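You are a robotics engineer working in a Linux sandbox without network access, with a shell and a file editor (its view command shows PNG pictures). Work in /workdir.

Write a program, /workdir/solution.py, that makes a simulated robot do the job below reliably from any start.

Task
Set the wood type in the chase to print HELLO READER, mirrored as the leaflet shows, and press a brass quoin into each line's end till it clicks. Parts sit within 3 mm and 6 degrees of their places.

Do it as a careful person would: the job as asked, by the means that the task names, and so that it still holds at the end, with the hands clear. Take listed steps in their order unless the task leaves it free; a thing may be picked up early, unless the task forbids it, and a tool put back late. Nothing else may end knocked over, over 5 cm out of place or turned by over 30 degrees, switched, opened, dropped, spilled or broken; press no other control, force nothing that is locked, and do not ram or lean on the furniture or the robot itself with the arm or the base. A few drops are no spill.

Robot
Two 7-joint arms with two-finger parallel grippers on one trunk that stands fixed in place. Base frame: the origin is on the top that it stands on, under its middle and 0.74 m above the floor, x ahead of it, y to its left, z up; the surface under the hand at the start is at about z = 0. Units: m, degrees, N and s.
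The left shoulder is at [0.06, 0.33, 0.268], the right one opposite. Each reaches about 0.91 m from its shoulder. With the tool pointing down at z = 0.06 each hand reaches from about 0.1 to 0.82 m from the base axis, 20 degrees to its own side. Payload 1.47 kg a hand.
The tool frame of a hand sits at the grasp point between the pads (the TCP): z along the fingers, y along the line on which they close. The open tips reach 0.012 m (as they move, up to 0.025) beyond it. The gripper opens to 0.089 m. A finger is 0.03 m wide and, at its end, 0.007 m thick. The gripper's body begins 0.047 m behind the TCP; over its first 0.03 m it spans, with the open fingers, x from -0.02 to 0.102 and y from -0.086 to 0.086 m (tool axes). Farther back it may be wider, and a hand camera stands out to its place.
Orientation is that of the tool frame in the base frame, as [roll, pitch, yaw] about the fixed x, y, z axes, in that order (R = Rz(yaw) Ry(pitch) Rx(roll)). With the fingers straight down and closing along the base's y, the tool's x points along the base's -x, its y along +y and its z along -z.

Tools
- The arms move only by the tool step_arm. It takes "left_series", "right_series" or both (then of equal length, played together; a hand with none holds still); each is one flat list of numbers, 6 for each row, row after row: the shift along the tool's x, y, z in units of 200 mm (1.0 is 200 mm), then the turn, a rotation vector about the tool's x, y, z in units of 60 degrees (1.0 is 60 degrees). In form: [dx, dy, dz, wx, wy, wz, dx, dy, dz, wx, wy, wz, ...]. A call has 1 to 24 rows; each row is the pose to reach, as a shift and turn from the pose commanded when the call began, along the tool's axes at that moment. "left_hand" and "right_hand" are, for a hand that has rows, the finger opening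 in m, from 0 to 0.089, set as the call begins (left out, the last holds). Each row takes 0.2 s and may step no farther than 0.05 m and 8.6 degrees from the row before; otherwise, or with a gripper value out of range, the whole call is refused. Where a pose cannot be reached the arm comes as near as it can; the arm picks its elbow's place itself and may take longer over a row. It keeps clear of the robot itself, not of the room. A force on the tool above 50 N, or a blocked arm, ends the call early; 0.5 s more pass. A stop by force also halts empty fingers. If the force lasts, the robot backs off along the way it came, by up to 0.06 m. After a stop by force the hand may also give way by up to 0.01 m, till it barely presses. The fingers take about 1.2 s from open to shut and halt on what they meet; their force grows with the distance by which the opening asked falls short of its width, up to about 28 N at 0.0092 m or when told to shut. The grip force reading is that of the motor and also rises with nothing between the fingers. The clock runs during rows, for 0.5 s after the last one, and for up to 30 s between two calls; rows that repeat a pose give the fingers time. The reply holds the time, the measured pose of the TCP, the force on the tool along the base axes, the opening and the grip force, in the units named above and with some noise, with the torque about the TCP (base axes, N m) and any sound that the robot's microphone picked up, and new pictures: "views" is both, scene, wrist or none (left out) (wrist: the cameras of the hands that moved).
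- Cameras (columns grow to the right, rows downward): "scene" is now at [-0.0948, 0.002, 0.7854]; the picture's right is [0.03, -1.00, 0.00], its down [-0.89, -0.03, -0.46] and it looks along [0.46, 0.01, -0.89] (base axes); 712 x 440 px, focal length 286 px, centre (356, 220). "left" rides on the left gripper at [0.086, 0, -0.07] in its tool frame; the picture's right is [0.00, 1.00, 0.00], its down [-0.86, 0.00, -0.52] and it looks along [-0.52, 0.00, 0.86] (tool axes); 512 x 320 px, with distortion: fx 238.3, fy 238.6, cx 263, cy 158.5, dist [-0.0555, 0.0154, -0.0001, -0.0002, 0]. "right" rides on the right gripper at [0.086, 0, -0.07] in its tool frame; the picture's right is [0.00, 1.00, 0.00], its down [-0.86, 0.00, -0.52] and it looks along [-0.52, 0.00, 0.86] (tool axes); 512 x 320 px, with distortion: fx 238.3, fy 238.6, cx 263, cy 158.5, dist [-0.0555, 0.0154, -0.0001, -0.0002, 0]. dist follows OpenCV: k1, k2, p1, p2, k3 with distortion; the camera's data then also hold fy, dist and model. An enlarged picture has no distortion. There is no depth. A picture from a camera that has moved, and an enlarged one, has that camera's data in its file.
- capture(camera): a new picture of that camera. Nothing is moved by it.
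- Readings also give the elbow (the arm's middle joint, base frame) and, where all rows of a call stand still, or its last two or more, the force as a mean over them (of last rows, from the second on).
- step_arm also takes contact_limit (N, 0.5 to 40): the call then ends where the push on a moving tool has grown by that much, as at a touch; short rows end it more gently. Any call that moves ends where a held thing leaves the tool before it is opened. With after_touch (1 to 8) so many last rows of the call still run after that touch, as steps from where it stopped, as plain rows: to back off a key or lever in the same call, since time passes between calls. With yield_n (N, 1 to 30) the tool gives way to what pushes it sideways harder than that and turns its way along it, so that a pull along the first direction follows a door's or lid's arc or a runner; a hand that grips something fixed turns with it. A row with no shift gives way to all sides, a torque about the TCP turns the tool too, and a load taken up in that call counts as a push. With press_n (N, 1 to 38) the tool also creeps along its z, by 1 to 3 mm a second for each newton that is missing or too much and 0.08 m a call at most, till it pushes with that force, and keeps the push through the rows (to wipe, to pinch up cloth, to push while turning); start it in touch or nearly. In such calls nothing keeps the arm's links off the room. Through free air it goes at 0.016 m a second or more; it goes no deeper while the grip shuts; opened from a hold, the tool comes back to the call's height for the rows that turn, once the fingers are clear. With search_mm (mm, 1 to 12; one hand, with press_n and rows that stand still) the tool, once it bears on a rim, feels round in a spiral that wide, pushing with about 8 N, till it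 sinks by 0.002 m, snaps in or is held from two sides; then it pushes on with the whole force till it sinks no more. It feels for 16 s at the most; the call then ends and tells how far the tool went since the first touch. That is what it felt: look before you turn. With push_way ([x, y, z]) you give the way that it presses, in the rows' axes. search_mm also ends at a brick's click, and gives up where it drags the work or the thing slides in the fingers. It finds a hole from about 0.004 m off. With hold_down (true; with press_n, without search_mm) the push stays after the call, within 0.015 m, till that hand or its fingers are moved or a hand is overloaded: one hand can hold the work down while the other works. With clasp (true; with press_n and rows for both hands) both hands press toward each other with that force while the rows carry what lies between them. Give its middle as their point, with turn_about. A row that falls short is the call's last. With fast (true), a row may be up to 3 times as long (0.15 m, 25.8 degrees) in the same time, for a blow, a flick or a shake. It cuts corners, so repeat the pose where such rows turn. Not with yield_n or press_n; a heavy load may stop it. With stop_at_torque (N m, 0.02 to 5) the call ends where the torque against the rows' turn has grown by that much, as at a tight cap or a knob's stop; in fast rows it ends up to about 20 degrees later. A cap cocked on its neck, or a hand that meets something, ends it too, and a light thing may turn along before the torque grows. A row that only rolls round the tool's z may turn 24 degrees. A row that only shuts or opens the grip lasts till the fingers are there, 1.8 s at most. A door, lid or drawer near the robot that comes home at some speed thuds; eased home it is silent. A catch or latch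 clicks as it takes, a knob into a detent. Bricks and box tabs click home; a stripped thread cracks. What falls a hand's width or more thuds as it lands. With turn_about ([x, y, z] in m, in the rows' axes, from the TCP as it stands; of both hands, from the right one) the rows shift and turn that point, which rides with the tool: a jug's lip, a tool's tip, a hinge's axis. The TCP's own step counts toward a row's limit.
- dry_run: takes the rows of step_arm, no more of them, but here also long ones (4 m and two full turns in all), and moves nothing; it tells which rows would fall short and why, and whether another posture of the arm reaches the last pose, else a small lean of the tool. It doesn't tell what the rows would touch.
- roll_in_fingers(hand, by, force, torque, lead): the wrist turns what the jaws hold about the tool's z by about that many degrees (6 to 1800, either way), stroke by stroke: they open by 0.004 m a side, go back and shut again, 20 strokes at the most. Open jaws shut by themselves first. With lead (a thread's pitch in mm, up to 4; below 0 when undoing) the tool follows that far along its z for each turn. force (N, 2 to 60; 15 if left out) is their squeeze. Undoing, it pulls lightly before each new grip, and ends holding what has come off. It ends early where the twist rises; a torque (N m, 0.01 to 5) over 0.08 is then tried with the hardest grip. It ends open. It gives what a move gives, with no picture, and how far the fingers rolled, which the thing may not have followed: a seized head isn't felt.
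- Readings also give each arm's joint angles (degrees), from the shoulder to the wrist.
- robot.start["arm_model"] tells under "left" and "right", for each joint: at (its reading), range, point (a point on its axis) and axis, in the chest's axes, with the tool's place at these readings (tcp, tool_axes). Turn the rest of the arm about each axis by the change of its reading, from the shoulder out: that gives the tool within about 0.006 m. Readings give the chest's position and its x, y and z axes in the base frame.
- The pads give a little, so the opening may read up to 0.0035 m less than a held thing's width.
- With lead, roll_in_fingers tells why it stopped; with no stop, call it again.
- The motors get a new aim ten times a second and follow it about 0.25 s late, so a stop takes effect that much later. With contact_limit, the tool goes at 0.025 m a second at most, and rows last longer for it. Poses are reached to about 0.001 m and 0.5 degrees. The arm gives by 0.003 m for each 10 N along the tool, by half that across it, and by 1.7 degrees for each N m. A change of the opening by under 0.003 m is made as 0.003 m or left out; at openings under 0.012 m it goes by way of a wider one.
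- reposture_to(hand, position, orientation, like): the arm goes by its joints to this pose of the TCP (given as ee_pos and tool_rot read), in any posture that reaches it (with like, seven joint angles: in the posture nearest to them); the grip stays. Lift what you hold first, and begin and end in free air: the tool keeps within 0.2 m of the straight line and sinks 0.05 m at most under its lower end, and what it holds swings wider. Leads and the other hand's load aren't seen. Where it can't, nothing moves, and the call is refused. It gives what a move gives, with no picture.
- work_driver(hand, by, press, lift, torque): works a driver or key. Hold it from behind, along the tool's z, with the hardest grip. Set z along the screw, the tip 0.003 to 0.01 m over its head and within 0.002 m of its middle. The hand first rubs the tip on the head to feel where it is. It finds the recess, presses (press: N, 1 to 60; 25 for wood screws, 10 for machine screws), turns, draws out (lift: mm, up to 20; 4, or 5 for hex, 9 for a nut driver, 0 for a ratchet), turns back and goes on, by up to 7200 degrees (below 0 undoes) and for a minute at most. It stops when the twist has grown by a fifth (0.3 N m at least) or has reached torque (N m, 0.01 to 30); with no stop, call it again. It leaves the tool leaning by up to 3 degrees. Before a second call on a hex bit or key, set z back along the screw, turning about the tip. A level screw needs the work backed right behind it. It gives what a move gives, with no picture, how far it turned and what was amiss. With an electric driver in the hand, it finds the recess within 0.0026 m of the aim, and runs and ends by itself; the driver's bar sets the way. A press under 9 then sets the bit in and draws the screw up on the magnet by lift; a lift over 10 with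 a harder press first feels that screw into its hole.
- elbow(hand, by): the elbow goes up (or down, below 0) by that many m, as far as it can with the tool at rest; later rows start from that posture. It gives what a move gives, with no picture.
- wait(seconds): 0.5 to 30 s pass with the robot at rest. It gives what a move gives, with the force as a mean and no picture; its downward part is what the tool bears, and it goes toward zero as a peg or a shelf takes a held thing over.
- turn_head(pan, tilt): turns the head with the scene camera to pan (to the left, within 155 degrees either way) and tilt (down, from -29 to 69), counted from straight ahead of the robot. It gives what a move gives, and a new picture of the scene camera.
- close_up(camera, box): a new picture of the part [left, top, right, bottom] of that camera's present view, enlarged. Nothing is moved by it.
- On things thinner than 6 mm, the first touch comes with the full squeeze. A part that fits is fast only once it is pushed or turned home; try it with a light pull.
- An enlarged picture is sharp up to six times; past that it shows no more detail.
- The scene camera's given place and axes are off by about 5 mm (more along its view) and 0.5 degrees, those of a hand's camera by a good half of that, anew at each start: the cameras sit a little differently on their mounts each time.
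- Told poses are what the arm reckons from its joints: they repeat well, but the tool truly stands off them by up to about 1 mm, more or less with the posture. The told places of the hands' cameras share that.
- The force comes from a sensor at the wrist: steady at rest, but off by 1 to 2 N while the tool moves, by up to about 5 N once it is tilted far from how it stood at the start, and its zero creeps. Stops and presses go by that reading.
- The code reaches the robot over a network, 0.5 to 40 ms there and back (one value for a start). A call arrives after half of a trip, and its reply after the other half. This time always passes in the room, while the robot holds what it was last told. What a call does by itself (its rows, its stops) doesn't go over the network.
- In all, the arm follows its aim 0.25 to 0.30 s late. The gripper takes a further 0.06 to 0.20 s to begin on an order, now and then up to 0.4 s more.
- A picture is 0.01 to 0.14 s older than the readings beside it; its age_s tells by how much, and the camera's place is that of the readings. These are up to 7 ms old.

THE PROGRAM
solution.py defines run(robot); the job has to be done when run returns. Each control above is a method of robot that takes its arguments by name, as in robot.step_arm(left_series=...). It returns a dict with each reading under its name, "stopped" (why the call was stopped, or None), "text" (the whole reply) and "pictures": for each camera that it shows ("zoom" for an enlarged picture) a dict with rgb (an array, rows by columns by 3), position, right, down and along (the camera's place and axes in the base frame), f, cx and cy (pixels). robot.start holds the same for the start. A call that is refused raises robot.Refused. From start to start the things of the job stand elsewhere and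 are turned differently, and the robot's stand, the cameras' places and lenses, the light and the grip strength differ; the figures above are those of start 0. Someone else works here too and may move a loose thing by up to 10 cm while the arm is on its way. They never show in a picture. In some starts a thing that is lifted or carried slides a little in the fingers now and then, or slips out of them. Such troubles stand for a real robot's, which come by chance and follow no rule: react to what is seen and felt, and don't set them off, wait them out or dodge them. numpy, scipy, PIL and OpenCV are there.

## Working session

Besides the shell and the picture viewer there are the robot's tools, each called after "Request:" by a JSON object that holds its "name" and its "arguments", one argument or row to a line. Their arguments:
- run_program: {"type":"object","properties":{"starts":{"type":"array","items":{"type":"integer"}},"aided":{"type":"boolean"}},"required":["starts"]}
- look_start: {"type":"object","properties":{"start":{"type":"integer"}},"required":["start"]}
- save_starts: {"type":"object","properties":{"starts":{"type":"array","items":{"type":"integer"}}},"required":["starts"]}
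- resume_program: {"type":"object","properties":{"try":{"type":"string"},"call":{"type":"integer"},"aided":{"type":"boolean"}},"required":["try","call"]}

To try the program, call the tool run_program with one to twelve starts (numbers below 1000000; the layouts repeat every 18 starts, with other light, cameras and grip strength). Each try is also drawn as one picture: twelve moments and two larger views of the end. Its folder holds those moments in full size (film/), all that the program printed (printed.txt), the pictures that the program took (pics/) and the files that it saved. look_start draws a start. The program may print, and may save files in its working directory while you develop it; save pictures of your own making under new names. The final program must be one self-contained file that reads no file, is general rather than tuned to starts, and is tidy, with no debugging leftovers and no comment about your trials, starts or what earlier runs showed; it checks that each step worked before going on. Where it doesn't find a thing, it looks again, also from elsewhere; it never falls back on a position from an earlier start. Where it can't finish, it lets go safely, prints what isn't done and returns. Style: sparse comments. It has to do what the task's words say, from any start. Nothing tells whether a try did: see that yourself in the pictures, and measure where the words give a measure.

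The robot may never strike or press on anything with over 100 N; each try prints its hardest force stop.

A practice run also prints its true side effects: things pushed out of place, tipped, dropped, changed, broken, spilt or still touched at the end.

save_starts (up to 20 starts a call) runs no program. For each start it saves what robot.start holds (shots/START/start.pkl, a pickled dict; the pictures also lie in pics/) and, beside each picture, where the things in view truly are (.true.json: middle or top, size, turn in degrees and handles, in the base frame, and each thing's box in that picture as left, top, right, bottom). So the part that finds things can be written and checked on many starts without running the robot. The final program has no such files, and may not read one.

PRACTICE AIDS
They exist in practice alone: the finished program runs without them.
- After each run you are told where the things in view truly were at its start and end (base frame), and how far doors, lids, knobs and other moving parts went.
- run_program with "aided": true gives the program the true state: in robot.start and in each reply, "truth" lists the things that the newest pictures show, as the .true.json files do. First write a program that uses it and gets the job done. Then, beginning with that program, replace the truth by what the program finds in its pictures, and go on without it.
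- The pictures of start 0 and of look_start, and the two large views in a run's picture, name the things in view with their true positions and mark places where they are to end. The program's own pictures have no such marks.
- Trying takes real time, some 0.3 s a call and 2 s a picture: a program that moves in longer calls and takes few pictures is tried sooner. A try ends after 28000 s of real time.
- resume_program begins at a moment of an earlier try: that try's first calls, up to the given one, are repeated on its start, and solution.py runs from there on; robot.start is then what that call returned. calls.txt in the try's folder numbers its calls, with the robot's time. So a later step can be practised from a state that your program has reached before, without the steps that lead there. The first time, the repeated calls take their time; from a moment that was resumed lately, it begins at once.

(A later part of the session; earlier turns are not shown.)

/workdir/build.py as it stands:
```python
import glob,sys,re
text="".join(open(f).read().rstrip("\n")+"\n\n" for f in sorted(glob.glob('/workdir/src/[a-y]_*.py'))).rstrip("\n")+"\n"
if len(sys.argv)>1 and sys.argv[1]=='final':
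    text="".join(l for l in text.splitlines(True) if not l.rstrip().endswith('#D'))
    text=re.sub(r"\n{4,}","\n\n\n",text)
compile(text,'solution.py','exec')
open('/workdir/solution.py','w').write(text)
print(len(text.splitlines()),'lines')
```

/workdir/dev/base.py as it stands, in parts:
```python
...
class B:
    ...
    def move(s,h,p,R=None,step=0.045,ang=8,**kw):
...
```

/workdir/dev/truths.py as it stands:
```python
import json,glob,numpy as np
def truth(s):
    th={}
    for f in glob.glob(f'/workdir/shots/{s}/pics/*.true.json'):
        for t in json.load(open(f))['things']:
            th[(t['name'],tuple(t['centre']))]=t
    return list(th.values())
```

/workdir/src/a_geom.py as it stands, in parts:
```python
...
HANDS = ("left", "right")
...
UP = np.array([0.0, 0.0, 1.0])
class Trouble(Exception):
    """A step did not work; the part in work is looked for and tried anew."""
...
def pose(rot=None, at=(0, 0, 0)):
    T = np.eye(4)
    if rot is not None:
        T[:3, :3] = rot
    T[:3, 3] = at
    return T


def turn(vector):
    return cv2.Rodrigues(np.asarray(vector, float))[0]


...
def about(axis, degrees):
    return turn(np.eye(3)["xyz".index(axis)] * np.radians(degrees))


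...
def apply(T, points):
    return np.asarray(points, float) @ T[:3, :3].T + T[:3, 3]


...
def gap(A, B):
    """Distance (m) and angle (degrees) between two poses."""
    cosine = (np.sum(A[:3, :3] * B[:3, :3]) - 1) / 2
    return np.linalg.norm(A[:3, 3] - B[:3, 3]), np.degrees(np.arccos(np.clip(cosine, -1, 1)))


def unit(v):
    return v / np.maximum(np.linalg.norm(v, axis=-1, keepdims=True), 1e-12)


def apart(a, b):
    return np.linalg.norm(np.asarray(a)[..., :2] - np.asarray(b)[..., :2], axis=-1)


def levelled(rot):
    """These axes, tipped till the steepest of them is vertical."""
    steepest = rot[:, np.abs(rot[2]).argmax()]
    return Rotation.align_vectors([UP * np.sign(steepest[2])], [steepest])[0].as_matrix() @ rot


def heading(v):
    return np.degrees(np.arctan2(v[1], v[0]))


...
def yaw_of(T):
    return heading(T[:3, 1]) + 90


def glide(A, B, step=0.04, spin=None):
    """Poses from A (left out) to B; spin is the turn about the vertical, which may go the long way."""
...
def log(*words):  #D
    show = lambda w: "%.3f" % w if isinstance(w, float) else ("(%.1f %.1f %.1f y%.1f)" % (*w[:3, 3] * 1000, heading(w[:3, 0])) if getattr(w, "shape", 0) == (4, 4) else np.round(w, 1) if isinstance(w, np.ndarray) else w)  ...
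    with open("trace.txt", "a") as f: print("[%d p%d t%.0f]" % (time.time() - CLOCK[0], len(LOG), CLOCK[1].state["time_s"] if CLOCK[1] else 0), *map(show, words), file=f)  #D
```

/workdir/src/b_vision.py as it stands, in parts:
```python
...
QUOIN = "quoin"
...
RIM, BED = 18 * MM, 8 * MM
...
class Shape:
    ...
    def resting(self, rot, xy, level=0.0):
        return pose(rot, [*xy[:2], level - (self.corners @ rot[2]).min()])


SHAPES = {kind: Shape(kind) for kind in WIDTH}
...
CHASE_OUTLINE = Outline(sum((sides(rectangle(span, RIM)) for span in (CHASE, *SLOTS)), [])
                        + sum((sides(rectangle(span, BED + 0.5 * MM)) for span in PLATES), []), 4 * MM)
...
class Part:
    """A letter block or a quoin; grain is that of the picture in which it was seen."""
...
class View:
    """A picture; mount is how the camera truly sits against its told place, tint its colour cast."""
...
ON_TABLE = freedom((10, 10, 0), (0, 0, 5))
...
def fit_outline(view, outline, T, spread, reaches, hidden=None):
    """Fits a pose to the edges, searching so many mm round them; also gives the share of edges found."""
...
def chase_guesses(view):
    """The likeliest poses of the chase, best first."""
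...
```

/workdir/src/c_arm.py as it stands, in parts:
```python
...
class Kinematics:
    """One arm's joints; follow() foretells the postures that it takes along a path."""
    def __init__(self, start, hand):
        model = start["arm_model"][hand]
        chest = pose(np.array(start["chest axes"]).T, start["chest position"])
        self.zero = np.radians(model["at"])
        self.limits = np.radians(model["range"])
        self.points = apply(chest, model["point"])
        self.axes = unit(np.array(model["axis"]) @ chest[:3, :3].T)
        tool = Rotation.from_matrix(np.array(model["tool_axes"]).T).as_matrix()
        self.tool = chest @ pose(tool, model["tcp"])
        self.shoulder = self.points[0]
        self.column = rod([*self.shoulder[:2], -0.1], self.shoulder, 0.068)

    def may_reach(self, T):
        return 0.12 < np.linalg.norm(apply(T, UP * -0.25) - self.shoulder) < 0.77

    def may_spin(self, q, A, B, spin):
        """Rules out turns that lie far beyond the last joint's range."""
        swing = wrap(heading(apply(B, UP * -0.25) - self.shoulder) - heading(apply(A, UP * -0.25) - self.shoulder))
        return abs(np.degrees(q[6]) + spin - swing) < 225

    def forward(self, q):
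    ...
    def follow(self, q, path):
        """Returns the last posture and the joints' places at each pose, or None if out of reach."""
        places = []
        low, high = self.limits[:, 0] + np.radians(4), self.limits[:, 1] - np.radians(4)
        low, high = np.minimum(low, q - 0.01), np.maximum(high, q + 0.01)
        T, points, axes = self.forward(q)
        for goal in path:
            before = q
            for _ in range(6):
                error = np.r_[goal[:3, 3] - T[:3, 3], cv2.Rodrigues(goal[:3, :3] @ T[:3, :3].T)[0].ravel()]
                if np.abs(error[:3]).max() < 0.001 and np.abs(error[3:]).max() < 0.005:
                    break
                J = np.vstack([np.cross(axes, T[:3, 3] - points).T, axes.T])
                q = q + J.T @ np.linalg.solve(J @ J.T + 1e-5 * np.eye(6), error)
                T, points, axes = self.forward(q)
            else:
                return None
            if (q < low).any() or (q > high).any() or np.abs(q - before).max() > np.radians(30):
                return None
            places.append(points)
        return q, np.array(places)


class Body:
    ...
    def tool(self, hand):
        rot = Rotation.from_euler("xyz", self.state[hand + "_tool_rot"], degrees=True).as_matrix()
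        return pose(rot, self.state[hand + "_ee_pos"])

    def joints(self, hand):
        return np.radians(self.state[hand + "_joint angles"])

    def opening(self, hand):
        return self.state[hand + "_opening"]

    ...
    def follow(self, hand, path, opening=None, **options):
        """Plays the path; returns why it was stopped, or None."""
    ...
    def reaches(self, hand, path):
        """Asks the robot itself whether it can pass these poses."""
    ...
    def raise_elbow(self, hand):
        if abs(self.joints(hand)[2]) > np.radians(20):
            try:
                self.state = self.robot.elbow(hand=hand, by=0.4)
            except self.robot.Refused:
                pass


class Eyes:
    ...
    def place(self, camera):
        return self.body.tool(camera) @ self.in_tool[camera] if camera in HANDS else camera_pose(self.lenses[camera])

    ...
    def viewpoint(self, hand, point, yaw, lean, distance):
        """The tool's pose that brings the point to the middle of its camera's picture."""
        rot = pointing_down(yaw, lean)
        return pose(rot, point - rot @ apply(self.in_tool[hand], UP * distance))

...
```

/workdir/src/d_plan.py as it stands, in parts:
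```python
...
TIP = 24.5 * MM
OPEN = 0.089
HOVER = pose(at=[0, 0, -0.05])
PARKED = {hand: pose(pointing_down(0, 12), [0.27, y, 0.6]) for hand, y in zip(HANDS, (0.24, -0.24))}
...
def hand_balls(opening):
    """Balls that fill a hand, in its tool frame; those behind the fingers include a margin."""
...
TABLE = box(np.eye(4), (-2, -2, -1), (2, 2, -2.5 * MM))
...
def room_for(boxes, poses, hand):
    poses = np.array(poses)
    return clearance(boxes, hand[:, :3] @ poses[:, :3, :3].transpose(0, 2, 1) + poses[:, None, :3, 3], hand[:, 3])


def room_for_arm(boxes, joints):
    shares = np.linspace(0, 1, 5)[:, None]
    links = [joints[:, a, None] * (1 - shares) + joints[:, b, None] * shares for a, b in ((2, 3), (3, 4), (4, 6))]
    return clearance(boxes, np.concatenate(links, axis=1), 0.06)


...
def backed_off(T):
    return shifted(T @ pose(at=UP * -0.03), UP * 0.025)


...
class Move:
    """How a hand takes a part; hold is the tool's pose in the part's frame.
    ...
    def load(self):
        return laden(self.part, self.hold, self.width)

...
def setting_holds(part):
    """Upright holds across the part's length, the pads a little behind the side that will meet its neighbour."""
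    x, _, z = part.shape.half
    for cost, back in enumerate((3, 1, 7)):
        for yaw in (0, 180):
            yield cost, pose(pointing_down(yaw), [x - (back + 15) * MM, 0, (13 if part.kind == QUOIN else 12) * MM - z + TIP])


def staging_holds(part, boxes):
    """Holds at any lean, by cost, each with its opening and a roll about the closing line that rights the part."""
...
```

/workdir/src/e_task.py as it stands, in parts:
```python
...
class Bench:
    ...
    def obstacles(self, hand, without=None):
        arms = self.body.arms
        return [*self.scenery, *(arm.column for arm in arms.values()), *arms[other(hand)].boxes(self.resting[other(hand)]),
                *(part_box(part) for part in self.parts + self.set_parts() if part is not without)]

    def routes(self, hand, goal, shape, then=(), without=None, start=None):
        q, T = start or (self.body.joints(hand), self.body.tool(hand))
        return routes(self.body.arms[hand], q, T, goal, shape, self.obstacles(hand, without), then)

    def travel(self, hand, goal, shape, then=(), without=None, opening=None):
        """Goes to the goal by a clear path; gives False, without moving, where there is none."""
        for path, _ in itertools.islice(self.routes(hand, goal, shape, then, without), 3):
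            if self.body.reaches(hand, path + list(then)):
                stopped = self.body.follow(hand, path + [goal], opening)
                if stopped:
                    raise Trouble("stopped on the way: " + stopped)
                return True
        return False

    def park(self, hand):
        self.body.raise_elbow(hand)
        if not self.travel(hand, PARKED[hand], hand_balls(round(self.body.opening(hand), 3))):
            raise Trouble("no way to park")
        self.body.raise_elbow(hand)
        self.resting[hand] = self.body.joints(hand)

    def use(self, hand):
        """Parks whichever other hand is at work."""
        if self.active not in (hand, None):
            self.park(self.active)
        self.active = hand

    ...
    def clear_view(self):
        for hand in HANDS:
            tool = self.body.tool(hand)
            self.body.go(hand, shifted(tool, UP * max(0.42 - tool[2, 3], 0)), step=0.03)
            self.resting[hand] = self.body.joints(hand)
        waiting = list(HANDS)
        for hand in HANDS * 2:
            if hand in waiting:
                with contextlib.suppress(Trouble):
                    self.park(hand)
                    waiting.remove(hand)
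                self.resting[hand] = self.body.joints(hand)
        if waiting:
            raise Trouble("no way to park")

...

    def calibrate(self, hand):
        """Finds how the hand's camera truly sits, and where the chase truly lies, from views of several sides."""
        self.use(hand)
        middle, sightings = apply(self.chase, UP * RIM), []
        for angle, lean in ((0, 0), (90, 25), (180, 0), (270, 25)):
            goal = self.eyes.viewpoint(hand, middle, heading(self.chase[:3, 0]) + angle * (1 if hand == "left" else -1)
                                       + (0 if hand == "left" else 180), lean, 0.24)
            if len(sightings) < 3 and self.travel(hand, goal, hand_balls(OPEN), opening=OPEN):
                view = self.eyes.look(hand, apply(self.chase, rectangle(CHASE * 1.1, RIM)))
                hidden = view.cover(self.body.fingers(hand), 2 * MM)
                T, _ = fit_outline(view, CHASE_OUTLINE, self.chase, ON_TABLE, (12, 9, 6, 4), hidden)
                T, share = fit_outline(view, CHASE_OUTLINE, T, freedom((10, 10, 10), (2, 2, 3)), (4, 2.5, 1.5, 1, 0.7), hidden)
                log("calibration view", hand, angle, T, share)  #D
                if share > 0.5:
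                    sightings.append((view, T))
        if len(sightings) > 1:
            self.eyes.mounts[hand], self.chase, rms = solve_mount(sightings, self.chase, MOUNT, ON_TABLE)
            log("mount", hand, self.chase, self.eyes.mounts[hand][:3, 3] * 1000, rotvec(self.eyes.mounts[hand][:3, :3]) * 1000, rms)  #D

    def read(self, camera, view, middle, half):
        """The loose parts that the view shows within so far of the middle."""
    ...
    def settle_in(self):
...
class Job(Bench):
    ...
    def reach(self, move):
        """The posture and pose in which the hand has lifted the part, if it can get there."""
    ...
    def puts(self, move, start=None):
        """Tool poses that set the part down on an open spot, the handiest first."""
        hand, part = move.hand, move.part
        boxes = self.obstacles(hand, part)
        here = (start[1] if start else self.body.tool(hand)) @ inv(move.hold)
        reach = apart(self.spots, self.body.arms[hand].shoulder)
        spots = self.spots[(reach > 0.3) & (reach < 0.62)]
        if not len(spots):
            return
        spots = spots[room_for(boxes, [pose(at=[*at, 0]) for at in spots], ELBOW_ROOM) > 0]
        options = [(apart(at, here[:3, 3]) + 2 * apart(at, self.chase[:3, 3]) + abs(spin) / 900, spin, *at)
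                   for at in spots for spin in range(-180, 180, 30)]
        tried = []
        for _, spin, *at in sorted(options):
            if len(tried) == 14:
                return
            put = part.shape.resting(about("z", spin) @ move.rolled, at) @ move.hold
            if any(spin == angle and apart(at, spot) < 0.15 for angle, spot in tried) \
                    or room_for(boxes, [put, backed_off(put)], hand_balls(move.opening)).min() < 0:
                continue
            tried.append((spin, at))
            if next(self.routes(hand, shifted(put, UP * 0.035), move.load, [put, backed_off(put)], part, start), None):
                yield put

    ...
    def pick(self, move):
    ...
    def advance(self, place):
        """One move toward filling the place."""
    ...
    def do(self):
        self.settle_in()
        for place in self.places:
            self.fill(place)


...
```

```bash
cd /workdir/runs/011_start0 && cat trace.txt; cut -c1-200 calls.txt; ls
```

```text
[8 p0 t13] END
1 1.7 s step_arm
2 3.7 s step_arm
3 3.8 s dry_run
4 8.9 s step_arm
5 10.3 s step_arm
6 11.6 s elbow
7 12.8 s elbow
calls.txt
film
film.png
log.pkl
pics
printed.txt
solution.py
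trace.txt
```

```bash
cd /workdir/dev && cat > mock.py <<'E'
from lib import *
import os
os.makedirs('/tmp/mock',exist_ok=True); os.chdir('/tmp/mock')
class Refused(Exception): pass
class Robot:
    Refused=Refused
    def __init__(s,start):
        s.start=pickle.load(open(f'/workdir/shots/{start}/start.pkl','rb')); s.st=dict(s.start)
        s.K={h:Kinematics(s.start,h) for h in HANDS}; s.q={h:np.radians(s.start[h+'_joint angles']) for h in HANDS}
        s.T={h:s.K[h].forward(s.q[h])[0] for h in HANDS}; s.calls=0; s.width=None
    def state(s,stopped=None):
        for h in HANDS:
            s.st[h+'_ee_pos']=s.T[h][:3,3].tolist(); s.st[h+'_tool_rot']=Rotation.from_matrix(s.T[h][:3,:3]).as_euler('xyz',degrees=True).tolist(); s.st[h+'_joint angles']=np.degrees(s.q[h]).tolist()
        s.st.update(stopped=stopped,text='click'); s.calls+=1
        return dict(s.st)
    def step_arm(s,**o):
        for h in HANDS:
            if h+'_series' in o:
                rows=np.array(o[h+'_series']).reshape(-1,6); assert len(rows)<=24
                path=[s.T[h]@pose(turn(np.radians(r[3:]*60)),r[:3]*0.2) for r in rows]
                for A,B in zip([s.T[h]]+path,path):
                    d,a=gap(A,B); assert d<=0.05 and a<=8.6,(d,a)
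                f=s.K[h].follow(s.q[h],path)
                if f is None: print('   mock: unreachable'); return s.state('blocked')
                s.q[h]=f[0]; s.T[h]=path[-1]; s.st['time_s']+=0.5+0.2*len(rows)
                if h+'_hand' in o:
                    want=o[h+'_hand']; shut=s.width is not None and want<s.width-0.005
                    s.st[h+'_opening']=s.width if shut else want; s.st[h+'_gripper_force']=25 if shut else 0
        return s.state()
    def dry_run(s,**o): return dict(text='ok')
    def elbow(s,hand,by):
        K=s.K[hand]; q=s.q[hand]
        for _ in range(200):
            T,p,a=K.forward(q); J=np.vstack([np.cross(a,T[:3,3]-p).T,a.T]); n=np.linalg.svd(J)[2][-1]
            z=[K.forward(q+n*d)[1][3,2] for d in (-0.02,0,0.02)]
            if np.argmax(z)==1: break
            f=K.follow(q+n*0.02*(np.argmax(z)-1),[s.T[hand]])
            if f is None: break
            q=f[0]
        s.q[hand]=q; return s.state()
E
python - <<'E'
from mock import *
for s in range(18):
    r=Robot(s); j=Job(r); t=time.time()
    try: j.clear_view(); print(s,'ok',[np.degrees(r.q[h]).round() for h in HANDS],'%.1f'%(time.time()-t))
    except Trouble as e:
        print(s,e,[(r.T[h][:3,3],np.degrees(r.q[h]).round()) for h in HANDS])
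        for h in HANDS: print('   ',room_for(j.obstacles(h),[r.T[h],PARKED[h]],hand_balls(0.089))*1000)
E
```

```text
0 no way to park [(array([0.27, 0.24, 0.6 ]), array([  9., -32.,   8.,  81.,   1., 119.,  17.])), (array([ 0.43, -0.28,  0.42]), array([   8.,  -17.,   -0.,  103.,   -0.,   94., -172.]))]
    [12. 12.]
    [12. 12.]
1 no way to park [(array([0.27, 0.24, 0.6 ]), array([-26., -36.,  18.,  80.,  15., 122.,  -1.])), (array([ 0.38, -0.08,  0.42]), array([  42.,  -11.,   -3.,   97.,   -1.,   94., -142.]))]
    [12. 12.]
    [12. 12.]
2 no way to park [(array([0.27, 0.24, 0.6 ]), array([ 11., -31.,   7.,  81.,   0., 119.,  18.])), (array([ 0.38, -0.52,  0.42]), array([-30., -17.,  -0., 103.,  -0.,  94., 150.]))]
    [12. 12.]
    [12. 12.]
3 no way to park [(array([0.27, 0.24, 0.6 ]), array([ 17., -31.,   5.,  81.,  -2., 119.,  21.])), (array([ 0.4 , -0.5 ,  0.42]), array([-28., -17.,   0., 102.,   0.,  94., 152.]))]
    [12. 12.]
    [12. 12.]
4 no way to park [(array([0.27, 0.24, 0.6 ]), array([-17., -35.,  16.,  80.,  11., 121.,   4.])), (array([ 0.45, -0.11,  0.42]), array([  34.,   -4.,   -4.,   90.,   -0.,   94., -151.]))]
    [12. 12.]
    [12. 12.]
5 no way to park [(array([0.27, 0.24, 0.6 ]), array([-16., -34.,  16.,  80.,  11., 120.,   5.])), (array([ 0.41, -0.21,  0.42]), array([  19.,  -17.,   -0.,  103.,   -0.,   94., -161.]))]
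    [12. 12.]
    [12. 12.]
6 no way to park [(array([0.27, 0.24, 0.6 ]), array([ 17., -31.,   5.,  81.,  -2., 119.,  20.])), (array([ 0.46, -0.01,  0.42]), array([  27.,   12.,   15.,   71.,   -3.,   98., -139.]))]
    [12. 12.]
    [12. 12.]
7 no way to park [(array([0.27, 0.24, 0.6 ]), array([  9., -31.,   8.,  81.,   1., 119.,  17.])), (array([ 0.39, -0.26,  0.42]), array([  13.,  -25.,    0.,  109.,    0.,   96., -167.]))]
    [12. 12.]
    [12. 12.]
8 no way to park [(array([0.27, 0.24, 0.6 ]), array([ 10., -31.,   8.,  81.,   1., 119.,  17.])), (array([ 0.58, -0.33,  0.42]), array([ 180.,  -12., -180.,   71.,    0.,   98., -180.]))]
    [12. 12.]
    [12. 12.]
9 no way to park [(array([0.27, 0.24, 0.6 ]), array([-30., -37.,  19.,  80.,  17., 122.,  -3.])), (array([ 0.38, -0.09,  0.42]), array([  45.,  -12.,   -7.,   98.,   -1.,   94., -141.]))]
    [12. 12.]
    [12. 12.]
10 no way to park [(array([0.27, 0.24, 0.6 ]), array([ 15., -31.,   6.,  81.,  -1., 119.,  20.])), (array([ 0.35, -0.17,  0.42]), array([  29.,  -25.,   -0.,  109.,   -0.,   96., -151.]))]
    [12. 12.]
    [12. 12.]
11 no way to park [(array([0.27, 0.24, 0.6 ]), array([ -3., -33.,  12.,  81.,   6., 119.,  11.])), (array([ 0.42, -0.41,  0.42]), array([-13., -18.,   0., 104.,  -0.,  94., 167.]))]
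    [12. 12.]
    [12. 12.]
12 no way to park [(array([0.27, 0.24, 0.6 ]), array([ 13., -31.,   7.,  81.,  -1., 119.,  19.])), (array([ 0.36, -0.53,  0.42]), array([-55., -21.,  16., 105.,   6.,  95., 140.]))]
    [12. 12.]
    [12. 12.]
13 no way to park [(array([0.27, 0.24, 0.6 ]), array([-35., -38.,  20.,  79.,  19., 123.,  -5.])), (array([ 0.45, -0.09,  0.42]), array([  25.,   -1.,    6.,   86.,    0.,   95., -149.]))]
    [12. 12.]
    [12. 12.]
14 no way to park [(array([0.27, 0.24, 0.6 ]), array([-21., -35.,  17.,  80.,  13., 121.,   2.])), (array([ 0.38, -0.09,  0.42]), array([  46.,  -12.,   -7.,   98.,   -1.,   94., -141.]))]
    [12. 12.]
    [12. 12.]
15 no way to park [(array([0.27, 0.24, 0.6 ]), array([  1., -32.,  11.,  81.,   4., 119.,  13.])), (array([ 0.36, -0.55,  0.42]), array([-54., -18.,  13., 103.,   4.,  95., 139.]))]
    [12. 12.]
    [12. 12.]
16 no way to park [(array([0.27, 0.24, 0.6 ]), array([ 12., -31.,   7.,  81.,  -0., 119.,  18.])), (array([ 0.34, -0.42,  0.42]), array([-17., -33.,  -0., 115.,  -0.,  98., 163.]))]
    [12. 12.]
    [12. 12.]
17 no way to park [(array([0.27, 0.24, 0.6 ]), array([  4., -32.,  10.,  81.,   3., 119.,  15.])), (array([ 0.37, -0.12,  0.42]), array([  55.,  -18.,  -17.,  102.,   -5.,   95., -141.]))]
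    [12. 12.]
    [12. 12.]
```

```bash
cd /workdir/dev && python - <<'E'
from mock import *
r=Robot(1); j=Job(r)
try: j.clear_view()
except Trouble: pass
h='right'; arm=j.body.arms[h]; q=r.q[h]; A=r.T[h]; B=PARKED[h]
print(yaw_of(A),yaw_of(B),arm.may_reach(B),[arm.may_spin(q,A,B,s) for s in (180,-180)])
path=glide(A,B,spin=180); f=arm.follow(q,path); print(room_for(j.obstacles(h),path,hand_balls(0.089))*1000)
if f: print(np.degrees(f[0]), room_for_arm([b for b in j.obstacles(h) if b is not arm.column],f[1])*1000)
else:
    for n in range(1,len(path)):
        f=arm.follow(q,path[:n]); print(n,None if f is None else np.degrees(f[0]))
E
```

```text
179.98329473930522 0.0 True [np.True_, np.False_]
[12. 12. 12. 12. 12. 12. 12. 12. 12. 12. 12. 12. 12. 12. 12. 12. 12. 12. 12. 12. 12. 12. 12. 12. 12. 12.]
1 [  42.22  -11.4    -4.11   96.14   -0.51   95.54 -148.76]
2 [  42.71  -11.93   -4.82   95.35   -0.55   97.31 -155.89]
3 [  43.25  -12.4    -5.51   94.47   -0.7    99.13 -162.97]
4 [  43.85  -12.81   -6.18   93.53   -0.97  100.98 -169.99]
5 None
6 None
7 None
8 None
9 None
10 None
11 None
12 None
13 None
14 None
15 None
16 None
17 None
18 None
19 None
20 None
21 None
22 None
23 None
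24 None
25 None
```

```bash
cd /workdir && python - <<'E'
p='/workdir/src/c_arm.py'; s=open(p).read()
s=s.replace("return abs(np.degrees(q[6]) + spin - swing) < 225","return abs(np.degrees(q[6]) - (spin - swing) * np.sign(self.axes[6] @ self.tool[:3, 2])) < 225")
s=s.replace('''        if abs(self.joints(hand)[2]) > np.radians(20):
            try:
                self.state = self.robot.elbow(hand=hand, by=0.4)
            except self.robot.Refused:
                pass
''','''        shoulder, elbow, wrist = self.arms[hand].forward(self.joints(hand))[1][[1, 3, 4]]
        if abs(unit(np.cross(wrist - shoulder, UP)) @ (elbow - shoulder)) > 0.07:
            with contextlib.suppress(self.robot.Refused):
                self.state = self.robot.elbow(hand=hand, by=0.4)
''')
open(p,'w').write(s)
p='/workdir/src/e_task.py'; s=open(p).read()
s=s.replace('''        self.body.raise_elbow(hand)
        if not self.travel(hand, PARKED[hand], hand_balls(round(self.body.opening(hand), 3))):
            raise Trouble("no way to park")
        self.body.raise_elbow(hand)
        self.resting[hand] = self.body.joints(hand)
''','''        for _ in range(2):
            parked = self.travel(hand, PARKED[hand], hand_balls(round(self.body.opening(hand), 3)))
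            self.body.raise_elbow(hand)
            self.resting[hand] = self.body.joints(hand)
            if parked:
                return
        raise Trouble("no way to park")
''')
s=s.replace('''                    waiting.remove(hand)
                self.resting[hand] = self.body.joints(hand)
''','''                    waiting.remove(hand)
''')
open(p,'w').write(s)
E
cd dev && cat > plan_test.py <<'E'
from mock import *
import sys
def true_parts(s):
    out=[]
    for t in truth(s):
        n=t['name'].split()
        if 'block' in n: out.append(Part(n[1].upper(),SHAPES[n[1].upper()].resting(about('z',t['yaw']),t['centre']),1,0.0003))
        if 'quoin' in n:
            foot=about('z',t['yaw'])[:,0]; out.append(Part(QUOIN,SHAPES[QUOIN].resting(np.array([UP,np.cross(-foot,UP),-foot]).T,t['centre']),1,0.0003))
    return out
class Mock(Job):
    def find_chase(s):
        views={'scene':View(s.body.robot.start['pictures']['scene'],I4)}; v=views['scene']
        s.chase,q=max([fit_outline(v,CHASE_OUTLINE,T,ON_TABLE,(8,5,3)) for T in chase_guesses(v)],key=lambda f:f[1]); return views
    def calibrate(s,hand):
        s.use(hand); middle=apply(s.chase,UP*RIM); n=[]
        for goal in s.calibration_poses(hand):
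            if len(n)<3 and s.travel(hand,goal,hand_balls(OPEN),opening=OPEN): n.append(round(yaw_of(goal)))
        s.note.append('%s%s'%(hand[0],n))
    def search(s,point=None):
        if not s.parts: s.parts=s.truth
    def approach(s,move):
        s.use(move.hand); s.body.robot.width=move.width
        assert s.travel(move.hand,move.pick@HOVER,hand_balls(move.opening),[move.pick],move.part,move.opening)
        s.note.append('%s%s%s'%(move.part.kind[0],move.hand[0],'' if move.rolled is None else '*%.0f'%np.degrees(np.arcsin(move.pick[2,0])))+('' if move.opening-move.width>0.01 else 'n'))
        return True
    def sight(s,move,place): return s.chase
    def check_place(s,hand,place): place.part=Part(place.kind,s.chase@place.T)
    def fill(s,place):
        if not any(p.kind==place.kind for p in s.parts): place.part=Part(place.kind,s.chase@place.T); s.note.append('-'); return
        for _ in range(4):
            t=time.time(); s.advance(place)
            if time.time()-t>5: s.note.append('(%.0fs)'%(time.time()-t))
            if place.part: return
        raise Trouble('loop')
if __name__=='__main__':
  for s in map(int,sys.argv[1:]) if len(sys.argv)>1 else range(18):
    r=Robot(s); j=Mock(r); j.truth=true_parts(s); j.note=[]; t=time.time()
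    try: j.do(); j.use(None)
    except Trouble as e: j.note.append('TROUBLE %s'%e)
    print(s,' '.join(j.note),'| %.0fs calls %d sim %.0f'%(time.time()-t,r.calls,r.st['time_s']),flush=True)
E
python - <<'E'
p='/workdir/src/e_task.py'; s=open(p).read()
s=s.replace('''    def calibrate(self, hand):''','''    def calibration_poses(self, hand):
        side = np.sign(self.body.arms[hand].shoulder[1])
        return [self.eyes.viewpoint(hand, apply(self.chase, UP * RIM), heading(self.chase[:3, 1]) + side * angle, lean, 0.24)
                for angle, lean in ((90, 0), (0, 25), (-90, 0), (-170, 15), (45, 0), (-45, 0))]

    def calibrate(self, hand):''')
s=s.replace('''        middle, sightings = apply(self.chase, UP * RIM), []
        for angle, lean in ((0, 0), (90, 25), (180, 0), (270, 25)):
            goal = self.eyes.viewpoint(hand, middle, heading(self.chase[:3, 0]) + angle * (1 if hand == "left" else -1)
                                       + (0 if hand == "left" else 180), lean, 0.24)
''','''        sightings = []
        for goal in self.calibration_poses(hand):
''')
s=s.replace('log("calibration view", hand, angle, T, share)','log("calibration view", hand, goal, T, share)')
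open(p,'w').write(s)
E
python plan_test.py 0 1 2
```

```text
   mock: unreachable
0 l[90, 0, -90] r[-90, 0, 90] Hr Er Lr Ll Or*-10 Or qr*0 qr*-20 qr Rr Er Ar Dr Er Rr*0 Rr qr*-0 qr*0 qr*0 qr*0 TROUBLE loop | 14s calls 200 sim 360
   mock: unreachable
1 l[90, 0, 270] r[270, 0, 90] Hr Er Lr Lr Or qr*-20n qr Rr Er Ar Dl Er Rr qr*0 qr*-20 qr | 14s calls 170 sim 337
   mock: unreachable
2 l[135, 45, -45] r[-45, 135, 215] TROUBLE stopped on the way: blocked | 6s calls 21 sim 59
```

```bash
cd /workdir/dev && sed -i "s/if f is None: print('   mock: unreachable'); return s.state('blocked')/if f is None:\n                    import traceback; n=max(k for k in range(len(path)) if k==0 or s.K[h].follow(s.q[h],path[:k])); print('   mock: unreachable',[x.name for x in traceback.extract_stack()][-6:-1],n,len(path),np.degrees(s.K[h].follow(s.q[h],path[:n])[0]).round(),path[n][:3,3]); return s.state('blocked')/" mock.py && python plan_test.py 2 && python - <<'E'
from plan_test import *
r=Robot(0); j=Mock(r); j.truth=true_parts(0); j.note=[]; j.settle_in()
print(len(j.spots),[(p[0][:2,3],p[1]) for p in j.scenery[9:]])
for part in [p for p in j.parts if p.kind==QUOIN]:
    H=staging_holds(part,j.obstacles('right',part)); print(part.at,len(H))
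    for cost,hold,op,rolled in H[:8]:
        pk=part.T@hold; s=''
        for hand in HANDS:
            m=Move(hand,part,hold,op,rolled=rolled); st=j.reach(m); s+=' %s %s'%(st is not None, st and next(j.puts(m,st),None) is not None)
        put=part.shape.resting(rolled,[0,0])@hold
        print('  %.2f'%cost,'lean %.0f -> %.0f'%tuple(np.degrees(np.arcsin([pk[2,0],put[2,0]]))),'yaw %.0f'%yaw_of(pk),op,'up %.2f'%rolled[2,2],apply(hold,UP*TIP)*1000,s)
E
```

```text
   mock: unreachable ['advance', 'approach', 'travel', 'follow', 'step'] 4 12 [ -95.    0.  171.  123.    3.   58. -111.] [ 0.16 -0.13  0.18]
2 l[135, 45, -45] r[-45, 135, 215] TROUBLE stopped on the way: blocked | 7s calls 21 sim 59
284 [(array([ 0.41, -0.46]), array([0.07, 0.04, 0.19])), (array([ 0.32, -0.63]), array([0.06, 0.03, 0.19])), (array([ 0.28, -0.43]), array([0.09, 0.05, 0.03])), (array([ 0.32, -0.72]), array([0.03, 0.03, 0.03]))]
[0.43 0.07 0.01] 31
  2.27 lean 0 -> 0 yaw -82 0.032 up 0.00 [-2. -4.  0.]  True True True True
  2.27 lean 0 -> 0 yaw 98 0.032 up 0.00 [-2.  4.  0.]  True True True True
  2.60 lean 10 -> 10 yaw -82 0.032 up 0.00 [-3.9 -4.   0. ]  True True True True
  2.60 lean -10 -> -10 yaw -82 0.032 up 0.00 [-3.9 -8.  -0. ]  True True True True
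  2.60 lean 10 -> 10 yaw 98 0.032 up 0.00 [-3.9  4.  -0. ]  True True True True
  2.60 lean -10 -> -10 yaw 98 0.032 up 0.00 [-3.9  8.   0. ]  True True True True
  2.63 lean 10 -> 10 yaw 188 0.042 up 0.00 [-3.9  0.  -4. ]  True True True True
  2.63 lean -10 -> -10 yaw 188 0.042 up 0.00 [-3.9  0.   4. ]  True True True True
[ 0.3  -0.14  0.01] 44
  0.33 lean -20 -> 62 yaw 85 0.042 up 0.99 [-1.37  0.    4.  ]  True True True True
  0.41 lean 54 -> -28 yaw 265 0.042 up 0.99 [ 5.64 -0.   -4.  ]  True True True True
  0.59 lean -28 -> 54 yaw 85 0.042 up 0.99 [0.54 0.   4.  ]  True True True True
  0.70 lean 45 -> -37 yaw 265 0.042 up 0.99 [4.11 0.   0.  ]  True True True True
  2.27 lean 0 -> 0 yaw -5 0.032 up 0.00 [-2. -4.  0.]  True True True True
  2.27 lean 0 -> 0 yaw 175 0.032 up 0.00 [-2.  4.  0.]  True True True True
  2.60 lean 10 -> 10 yaw -5 0.032 up 0.00 [-3.9 -4.   0. ]  True True True True
  2.60 lean -10 -> -10 yaw -5 0.032 up 0.00 [-3.9 -8.   0. ]  True True True True
```

```bash
cd /workdir/dev && python - <<'E'
from plan_test import *
r=Robot(2); j=Mock(r); j.truth=true_parts(2); j.note=[]
o=r.state
def st(*a):
    import traceback; print([x.name for x in traceback.extract_stack()][-6:-1],np.degrees(r.q['right']).round(),r.T['right'][:3,3],round(yaw_of(r.T['right']))); return o(*a)
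r.state=st
try: j.do()
except Trouble: pass
E
grep -h -o "joint angles[^]]*]" ../runs/00[4-9]*/printed.txt | head; cat t1.py | head -40
```

```text
['clear_view', 'go', 'follow', 'step', 'step_arm'] [-62. -23.  26. 117.  10.  84. 140.] [ 0.38 -0.52  0.35] 180
['clear_view', 'go', 'follow', 'step', 'step_arm'] [-63. -20.  25. 103.   8.  95. 142.] [ 0.38 -0.52  0.42] 180
['park', 'travel', 'follow', 'step', 'step_arm'] [-63. -20.  25. 103.   8.  95. 142.] [ 0.38 -0.52  0.42] 180
['park', 'travel', 'follow', 'step', 'step_arm'] [-63. -20.  25. 103.   8.  95. 142.] [ 0.38 -0.52  0.42] 180
['park', 'travel', 'follow', 'step', 'step_arm'] [-16. -35.  15.  85.   6. 118.  21.] [ 0.28 -0.27  0.58] -21
['park', 'travel', 'follow', 'step', 'step_arm'] [ -9. -33.  14.  80.   8. 120.   8.] [ 0.27 -0.24  0.6 ] 0
['settle_in', 'clear_view', 'park', 'raise_elbow', 'elbow'] [ 33. -30.  -1.  80.  -8. 120.  28.] [ 0.27 -0.24  0.6 ] 0
['calibrate', 'travel', 'follow', 'step', 'step_arm'] [ 33. -30.  -1.  80.  -8. 120.  28.] [ 0.27 -0.24  0.6 ] 0
['calibrate', 'travel', 'follow', 'step', 'step_arm'] [ 33. -30.  -1.  80.  -8. 120.  28.] [ 0.27 -0.24  0.6 ] 0
['calibrate', 'travel', 'follow', 'step', 'step_arm'] [ 33. -30.  -1.  80.  -8. 120.  28.] [ 0.27 -0.24  0.6 ] 0
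['calibrate', 'travel', 'follow', 'step', 'step_arm'] [ 33. -30.  -1.  80.  -8. 120.  28.] [ 0.27 -0.24  0.6 ] 0
['park', 'travel', 'follow', 'step', 'step_arm'] [ 33. -30.  -1.  80.  -8. 120.  28.] [ 0.27 -0.24  0.6 ] 0
['calibrate', 'use', 'park', 'raise_elbow', 'elbow'] [ 33. -30.  -1.  80.  -8. 120.  28.] [ 0.27 -0.24  0.6 ] 0
['calibrate', 'travel', 'follow', 'step', 'step_arm'] [ 24. -26.  16. 154.   9.  51.  77.] [ 0.3  -0.13  0.15] -45
['calibrate', 'travel', 'follow', 'step', 'step_arm'] [ 57. -25.  -6. 154.  -3.  51. -60.] [ 0.26 -0.08  0.15] 114
['calibrate', 'travel', 'follow', 'step', 'step_arm'] [ 62. -25.  -9. 154.  -5.  51. -78.] [ 0.25 -0.08  0.15] 135
['calibrate', 'travel', 'follow', 'step', 'step_arm'] [  76.  -15.  -30.  141.   -5.   67. -165.] [ 0.27 -0.1   0.16] 215
['park', 'travel', 'follow', 'step', 'step_arm'] [ 27. -44.  -1. 113.   5. 100. -28.] [ 0.27 -0.2   0.49] 55
['park', 'travel', 'follow', 'step', 'step_arm'] [  7. -32.   9.  81.   2. 119.  16.] [ 0.27 -0.24  0.6 ] 0
['approach', 'travel', 'follow', 'step', 'step_arm'] [  7. -32.   9.  81.   2. 119.  16.] [ 0.27 -0.24  0.6 ] 0
   mock: unreachable ['advance', 'approach', 'travel', 'follow', 'step'] 4 12 [ -95.    0.  171.  123.    3.   58. -111.] [ 0.16 -0.13  0.18]
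['approach', 'travel', 'follow', 'step', 'step_arm'] [  7. -32.   9.  81.   2. 119.  16.] [ 0.27 -0.24  0.6 ] 0
joint angles: [35.8, -52.4, -21.3, 151.1, -16.9, 79.9, -154.4]
joint angles: [50.1, 7.4, -1.1, 131.0, 0.1, 41.7, -131.1]
joint angles: [20.6, -10.7, -11.5, 170.3, -6.1, 20.3, -75.5]
joint angles: [60.6, -62.2, -33.0, 145.0, -28.8, 92.5, -107.6]
joint angles: [32.5, -32.7, 4.0, 151.3, 2.5, 61.4, -55.4]
joint angles: [50.4, -93.7, -104.8, 167.4, 15.1, 55.8, -108.1]
joint angles: [23.5, -49.1, -35.5, 126.6, -26.1, 96.0, -154.5]
joint angles: [40.6, -33.0, 9.0, 151.2, 5.4, 61.9, 45.7]
from kin import *
np.set_printoptions(precision=1,suppress=True,linewidth=200)
D=[(180,[94.1,-28.2,-61.5,163.8,-41.9,38.6,-109.0]),(135,[91.8,-18.5,-54.6,161.6,-28.0,32.4,-72.1]),(90,[88.0,-11.3,-49.5,157.9,-17.4,30.8,-35.9]),(45,[80.3,-7.7,-43.9,156.0,-10.6,30.3,0.8]),(0,[74.1,-8.9,-41.7,157.3,-12.2,29.8,43.5]),(-45,[62.9,-12.0,-33.8,160.6,-12.9,30.2,85.8]),(-90,[55.0,-16.2,-25.5,165.3,-14.2,29.9,132.8]),(-90,[66.5,7.9,-12.3,130.5,2.6,41.6,142.3]),(0,[63.8,5.0,-7.8,134.2,1.1,40.8,100.3]),(0,[60.8,1.2,-5.6,138.8,0.6,40.1,54.5]),(0,[58.3,-1.1,-5.7,141.7,-0.3,39.3,8.0]),(0,[55.8,0.2,-6.4,140.2,0.2,39.5,-40.8]),(0,[53.2,3.8,-5.0,135.8,0.4,40.6,-87.3]),(0,[50.1,7.4,-1.1,131.0,0.1,41.7,-131.1])]
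a=Arm('right')
for (_,q),(_,q1) in zip(D,D[1:]):
    p,R,_,_=a.fk(np.radians(q1)); print(np.array(q1),a.follow(q,p,R)-q1,p*1000)
a=Arm('left'); q=[48.9,-17.3,-11.8,124.0,-3.6,73.1,-141.3]
for q,q1 in ((q,[37.8,-53.0,-20.5,144.8,-16.1,86.6,-153.9]),(q,[35.8,-52.4,-21.3,151.1,-16.9,79.9,-154.4]),([32.5,-32.7,4.0,151.3,2.5,61.4,-55.4],[33.8,-29.5,6.7,145.7,3.6,63.9,-52.0]),([33.8,-29.5,6.7,145.7,3.6,63.9,-52.0],[15.6,-32.0,22.6,145.3,13.0,65.2,29.9])):
    p,R,_,_=a.fk(np.radians(q1)); print(np.array(q1),a.follow(q,p,R)-q1,p*1000)
for h in('left','right'):
    a=Arm(h); p,R,P,A=a.fk(np.radians([0,0,0,90,0,90,0.])); print(P*1000,A,p*1000,R)
```

```bash
cd /workdir && python - <<'E'
p='/workdir/src/c_arm.py'; s=open(p).read()
s=s.replace('''        self.limits = np.radians(model["range"])
''','''        usual = np.array([180, 90, 70, 180, 100, 180, 180])
        self.limits = np.radians([np.maximum(np.array(model["range"])[:, 0] + 4, -usual),
                                  np.minimum(np.array(model["range"])[:, 1] - 4, usual)])
''')
s=s.replace('''        low, high = self.limits[:, 0] + np.radians(4), self.limits[:, 1] - np.radians(4)
        low, high = np.minimum(low, q - 0.01), np.maximum(high, q + 0.01)
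''','''        low, high = np.minimum(self.limits[0], q - 0.15 * (self.limits[1] < 2)), np.maximum(self.limits[1], q + 0.15 * (self.limits[1] < 2))
''')
s=s.replace('''        low, high = np.minimum(self.limits[0], q - 0.15 * (self.limits[1] < 2)), np.maximum(self.limits[1], q + 0.15 * (self.limits[1] < 2))
''','''        slack = np.radians([1, 8, 25, 1, 25, 1, 1])
        low, high = np.minimum(self.limits[0], q - slack), np.maximum(self.limits[1], q + slack)
''')
open(p,'w').write(s)
p='/workdir/src/e_task.py'; s=open(p).read()
s=s.replace('''        tried = []
        for _, spin, *at in sorted(options):
            if len(tried) == 14:
                return
            put = part.shape.resting(about("z", spin) @ move.rolled, at) @ move.hold
            if any(spin == angle and apart(at, spot) < 0.15 for angle, spot in tried) \\
                    or room_for(boxes, [put, backed_off(put)], hand_balls(move.opening)).min() < 0:
                continue
''','''        after = Part(part.kind, part.shape.resting(levelled(move.rolled), (0, 0)))
        onward = next(setting_holds(after))[1] if after.upright else staging_holds(after, [TABLE])[0][1]
        tried = [(0, part.at)] * np.allclose(move.rolled, part.T[:3, :3])
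        for _, spin, *at in sorted(options):
            if len(tried) == 14:
                return
            put = part.shape.resting(about("z", spin) @ move.rolled, at) @ move.hold
            again = pose(about("z", spin), [*at, 0]) @ after.T @ onward
            if any(spin == angle and apart(at, spot) < 0.15 for angle, spot in tried) \\
                    or room_for(boxes, [put, backed_off(put), again, again @ HOVER], hand_balls(move.opening)).min() < 0:
                continue
''')
s=s.replace('''        for path, _ in itertools.islice(self.routes(hand, goal, shape, then, without), 3):
            if self.body.reaches(hand, path + list(then)):
                stopped = self.body.follow(hand, path + [goal], opening)
''','''        for path, _ in itertools.islice(self.routes(hand, goal, shape, then, without), 3):
            if self.body.reaches(hand, path + list(then)):
                told = self.body.arms[hand].follow(self.body.joints(hand), path)[0]  #D
                stopped = self.body.follow(hand, path + [goal], opening)
                log("  travel", hand[0], len(path), np.degrees(self.body.joints(hand)).round(), np.degrees(told - self.body.joints(hand)).round(), stopped or "")  #D
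''')
open(p,'w').write(s)
E
cd dev; timeout 550 python plan_test.py
```

```text
0 l[90, 0, -90] r[-90, 0, 90] Hr Er Lr Ll Or*-10 Or qr*0 qr*-20 qr Rr Er Ar Dr Er Rr*0 Rr qr*-20 qr | 14s calls 187 sim 364
1 l[90, 0, 270] r[270, 0, 90] Hr Er Lr Lr Or qr*-20n qr Rr Er Ar Dr Er Rl ql*0 ql*-20 ql | 10s calls 166 sim 322
2 l[135, 45, -45] r[-45, 135, 215] Hl Er Lr Lr Or qr*-20 qr Rr Er Ar Dr Er*0 Er Rl qr*54 qr | 14s calls 174 sim 347
3 l[135, 45, -45] r[-45, 45, 135] Hr Er Lr Lr Ol*0 Ol qr*-20 qr Rr Er Al Dl El Rl qr*-20 qr | 14s calls 177 sim 352
4 l[90, 0, 270] r[270, 0, 90] Hr Er Lr Lr Or qr*0 qr*-20 qr Rr Er Ar Dr Er Rr qr*-20 qr | 12s calls 168 sim 321
5 l[90, 0, -90] r[-90, 0, 90] Hr Er Lr Lr Or qr*0 qr*-20 qr Rr Er Ar Dr El Rl ql*-20 qr | 12s calls 171 sim 344
6 l[90, 0, 270] r[270, 0, 90] Hr Er Lr Lr Orn qr*-20 qr Rr Er Ar Dl El Rl qr*-20 qr | 13s calls 160 sim 305
   mock: unreachable ['advance', 'set_down', 'go', 'follow', 'step'] 6 7 [  39.   18.  -15.  153.   74.   69. -171.] [0.2  0.07 0.02]
7 l[90, 0, 270] r[270, 0, 90] Hr Er Lr Lr Or qr*-10 (6s) qr*0 ql*-20 ql Rl El Al Dl El Rr*-20 Rr qr*-20 qr | 20s calls 182 sim 324Traceback (most recent call last):
  File "/workdir/dev/plan_test.py", line 39, in <module>
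    try: j.do(); j.use(None)
         ~~~~^^
  File "/workdir/src/e_task.py", line 504, in do
    self.fill(place)
    ~~~~~~~~~^^^^^^^
  File "/workdir/dev/plan_test.py", line 32, in fill
    t=time.time(); s.advance(place)
                   ~~~~~~~~~^^^^^^^
  File "/workdir/src/e_task.py", line 459, in advance
    if not self.approach(move):
           ~~~~~~~~~~~~~^^^^^^
  File "/workdir/dev/plan_test.py", line 24, in approach
    assert s.travel(move.hand,move.pick@HOVER,hand_balls(move.opening),[move.pick],move.part,move.opening)
           ~~~~~~~~^^^^^^^^^^^^^^^^^^^^^^^^^^^^^^^^^^^^^^^^^^^^^^^^^^^^^^^^^^^^^^^^^^^^^^^^^^^^^^^^^^^^^^^
AssertionError
```

```bash
cd /workdir && python - <<'E'
p='/workdir/dev/plan_test.py'; s=open(p).read()
s=s.replace("        assert s.travel(move.hand,move.pick@HOVER,hand_balls(move.opening),[move.pick],move.part,move.opening)\n","        if not s.travel(move.hand,move.pick@HOVER,hand_balls(move.opening),[move.pick],move.part,move.opening): s.failures+=[(move.hand,move.pick)]*2; s.note.append('NOWAY'); return False\n")
open(p,'w').write(s)
E
python build.py; cd dev; timeout 550 python plan_test.py 8 9 10 11 12 13 14 15 16 17
```

```text
1581 lines
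8 l[89, -1, 269] r[269, -1, 89] Hr Er Lr Lr Or qr*-20 qr Rr Er*-10 Er Ar Dr Er*-10 (28s) Er NOWAY NOWAY Rl*0 Rl ql*-20 ql | 44s calls 190 sim 363
9 l[90, 0, -90] r[-90, 0, 90] Hr Er Lr Lr Or ql*-28n ql Rl El Al Dl El Rr*-20 Rr qr*-20 qr | 12s calls 167 sim 309
10 l[90, 0, 270] r[270, 0, 90] Hr Er Lr Ll Oln ql*-20 ql Rl El Al Dl El Rr qr*-20 qr | 11s calls 165 sim 351
11 l[135, 45, -45] r[-45, 135, 215] Hr Er Lr Lr*0 Lr - qr*-20 qr Rr El Al*-10 (27s) Al Dl El Rl qr*-20 qr | 43s calls 177 sim 348
12 l[89, -1, 269] TROUBLE no way to park | 5s calls 10 sim 28
13 l[90, 0, -90] r[-90, 0, 90] Hl El Ll Ll Ol qr*-20 (8s) qr Rr Er Ar Dl Eln Rl ql*-20 ql | 19s calls 165 sim 312
   mock: unreachable ['advance', 'set_down', 'go', 'follow', 'step'] 6 7 [  36.   19.  -15.  152.   70.   70. -171.] [ 0.21 -0.08  0.02]
14 l[90, 0, 270] r[270, 0, 90] Hr Er Lr Lr Or ql*-20 ql Rl El Al Dl Er Rr qr*-20 qr | 15s calls 163 sim 326
15 l[134, 44, -46] r[-46, 44, 134] Hl El Ll Ll*-10 Ll Ol qr*-20 qr Rr Er Ar Dr El*-10 El Rr qr*-20 qr | 15s calls 186 sim 371
16 l[134, 44, -46] r[-46, 44, 134] Hr*-10 Hr Er Lr Lr Ol ql*-28 ql Rl Er Ar Dl Er Rl ql*0 ql*-20 ql | 17s calls 182 sim 355
17 l[90, 0, 270] r[270, 0, 90] Hl El Ll Ll Ol ql*-20 qr Rr Er Ar Dr Er*-10 (9s) Er Rr qr*0 qr*-20 qr | 20s calls 183 sim 348
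```

Request:
{"name": "run_program", "arguments": {
  "starts": [0]
}}

```text
start 0: the program ran to its end; ended at 547 s after 383 calls; force stops 0; side effects: none; picture: runs/012_start0/film.png
truly, at the start (base frame, m): letter h block middle [0.407, 0.181, 0.012], turned -142.0 degrees; letter e block middle [0.352, -0.245, 0.012], turned 98.0 degrees; letter l block middle [0.298, 0.385, 0.012], turned 156.0 degrees; letter l block middle [0.206, -0.12, 0.012], turned 155.0 degrees; letter o block middle [0.162, 0.282, 0.012], turned -114.0 degrees; letter r block middle [0.355, -0.302, 0.012], turned 122.0 degrees; letter e block middle [0.444, 0.013, 0.012], turned 42.0 degrees; letter a block middle [0.18, -0.042, 0.012], turned -135.0 degrees; letter d block middle [0.178, 0.1, 0.012], turned 46.0 degrees; letter e block middle [0.368, -0.145, 0.012], turned -106.0 degrees; letter r block middle [0.233, 0.12, 0.012], turned 54.0 degrees; brass quoin middle [0.432, 0.068, 0.008], turned -172.0 degrees; brass quoin middle [0.302, -0.145, 0.008], turned -95.0 degrees; teal pen blank middle [0.407, -0.42, 0.087], turned -90.0 degrees; pink pen blank middle [0.407, -0.48, 0.087], turned -90.0 degrees; pen blank holder middle [0.408, -0.45, 0.02], turned -90.0 degrees
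truly, at the end (base frame, m): letter h block middle [0.342, 0.158, 0.012], turned -96.0 degrees; letter e block middle [0.352, -0.245, 0.012], turned 98.0 degrees; letter l block middle [0.298, 0.385, 0.012], turned 156.0 degrees; letter l block middle [0.206, -0.12, 0.012], turned 155.0 degrees; letter o block middle [0.162, 0.282, 0.012], turned -114.0 degrees; letter r block middle [0.355, -0.302, 0.012], turned 122.0 degrees; letter e block middle [0.444, 0.013, 0.012], turned 42.0 degrees; letter a block middle [0.18, -0.042, 0.012], turned -135.0 degrees; letter d block middle [0.178, 0.1, 0.012], turned 46.0 degrees; letter e block middle [0.368, -0.145, 0.012], turned -106.0 degrees; letter r block middle [0.233, 0.12, 0.012], turned 54.0 degrees; brass quoin middle [0.432, 0.068, 0.008], turned -172.0 degrees; brass quoin middle [0.302, -0.145, 0.008], turned -95.0 degrees
the H of HELLO: it does not go in
the H of HELLO: it does not go in
the H of HELLO: it does not go in
the H of HELLO: it does not go in
the H of HELLO: it slid in the fingers
the H of HELLO: it does not go in
the H of HELLO: it does not go in
the H of HELLO: it does not go in
the H of HELLO: it does not go in
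the H of HELLO: it does not go in
the H of HELLO: it does not go in
the H of HELLO: it does not go in
the H of HELLO: it slid in the fingers
the H of HELLO: it does not go in
Stopped: the H of HELLO could not be set
Not done: the H of HELLO, the E of HELLO, the L of HELLO, the L of HELLO, the O of HELLO, the quoin of HELLO, the R of READER, the E of READER, the A of READER, the D of READER, the E of READER, the R of READER, the quoin of READER
```

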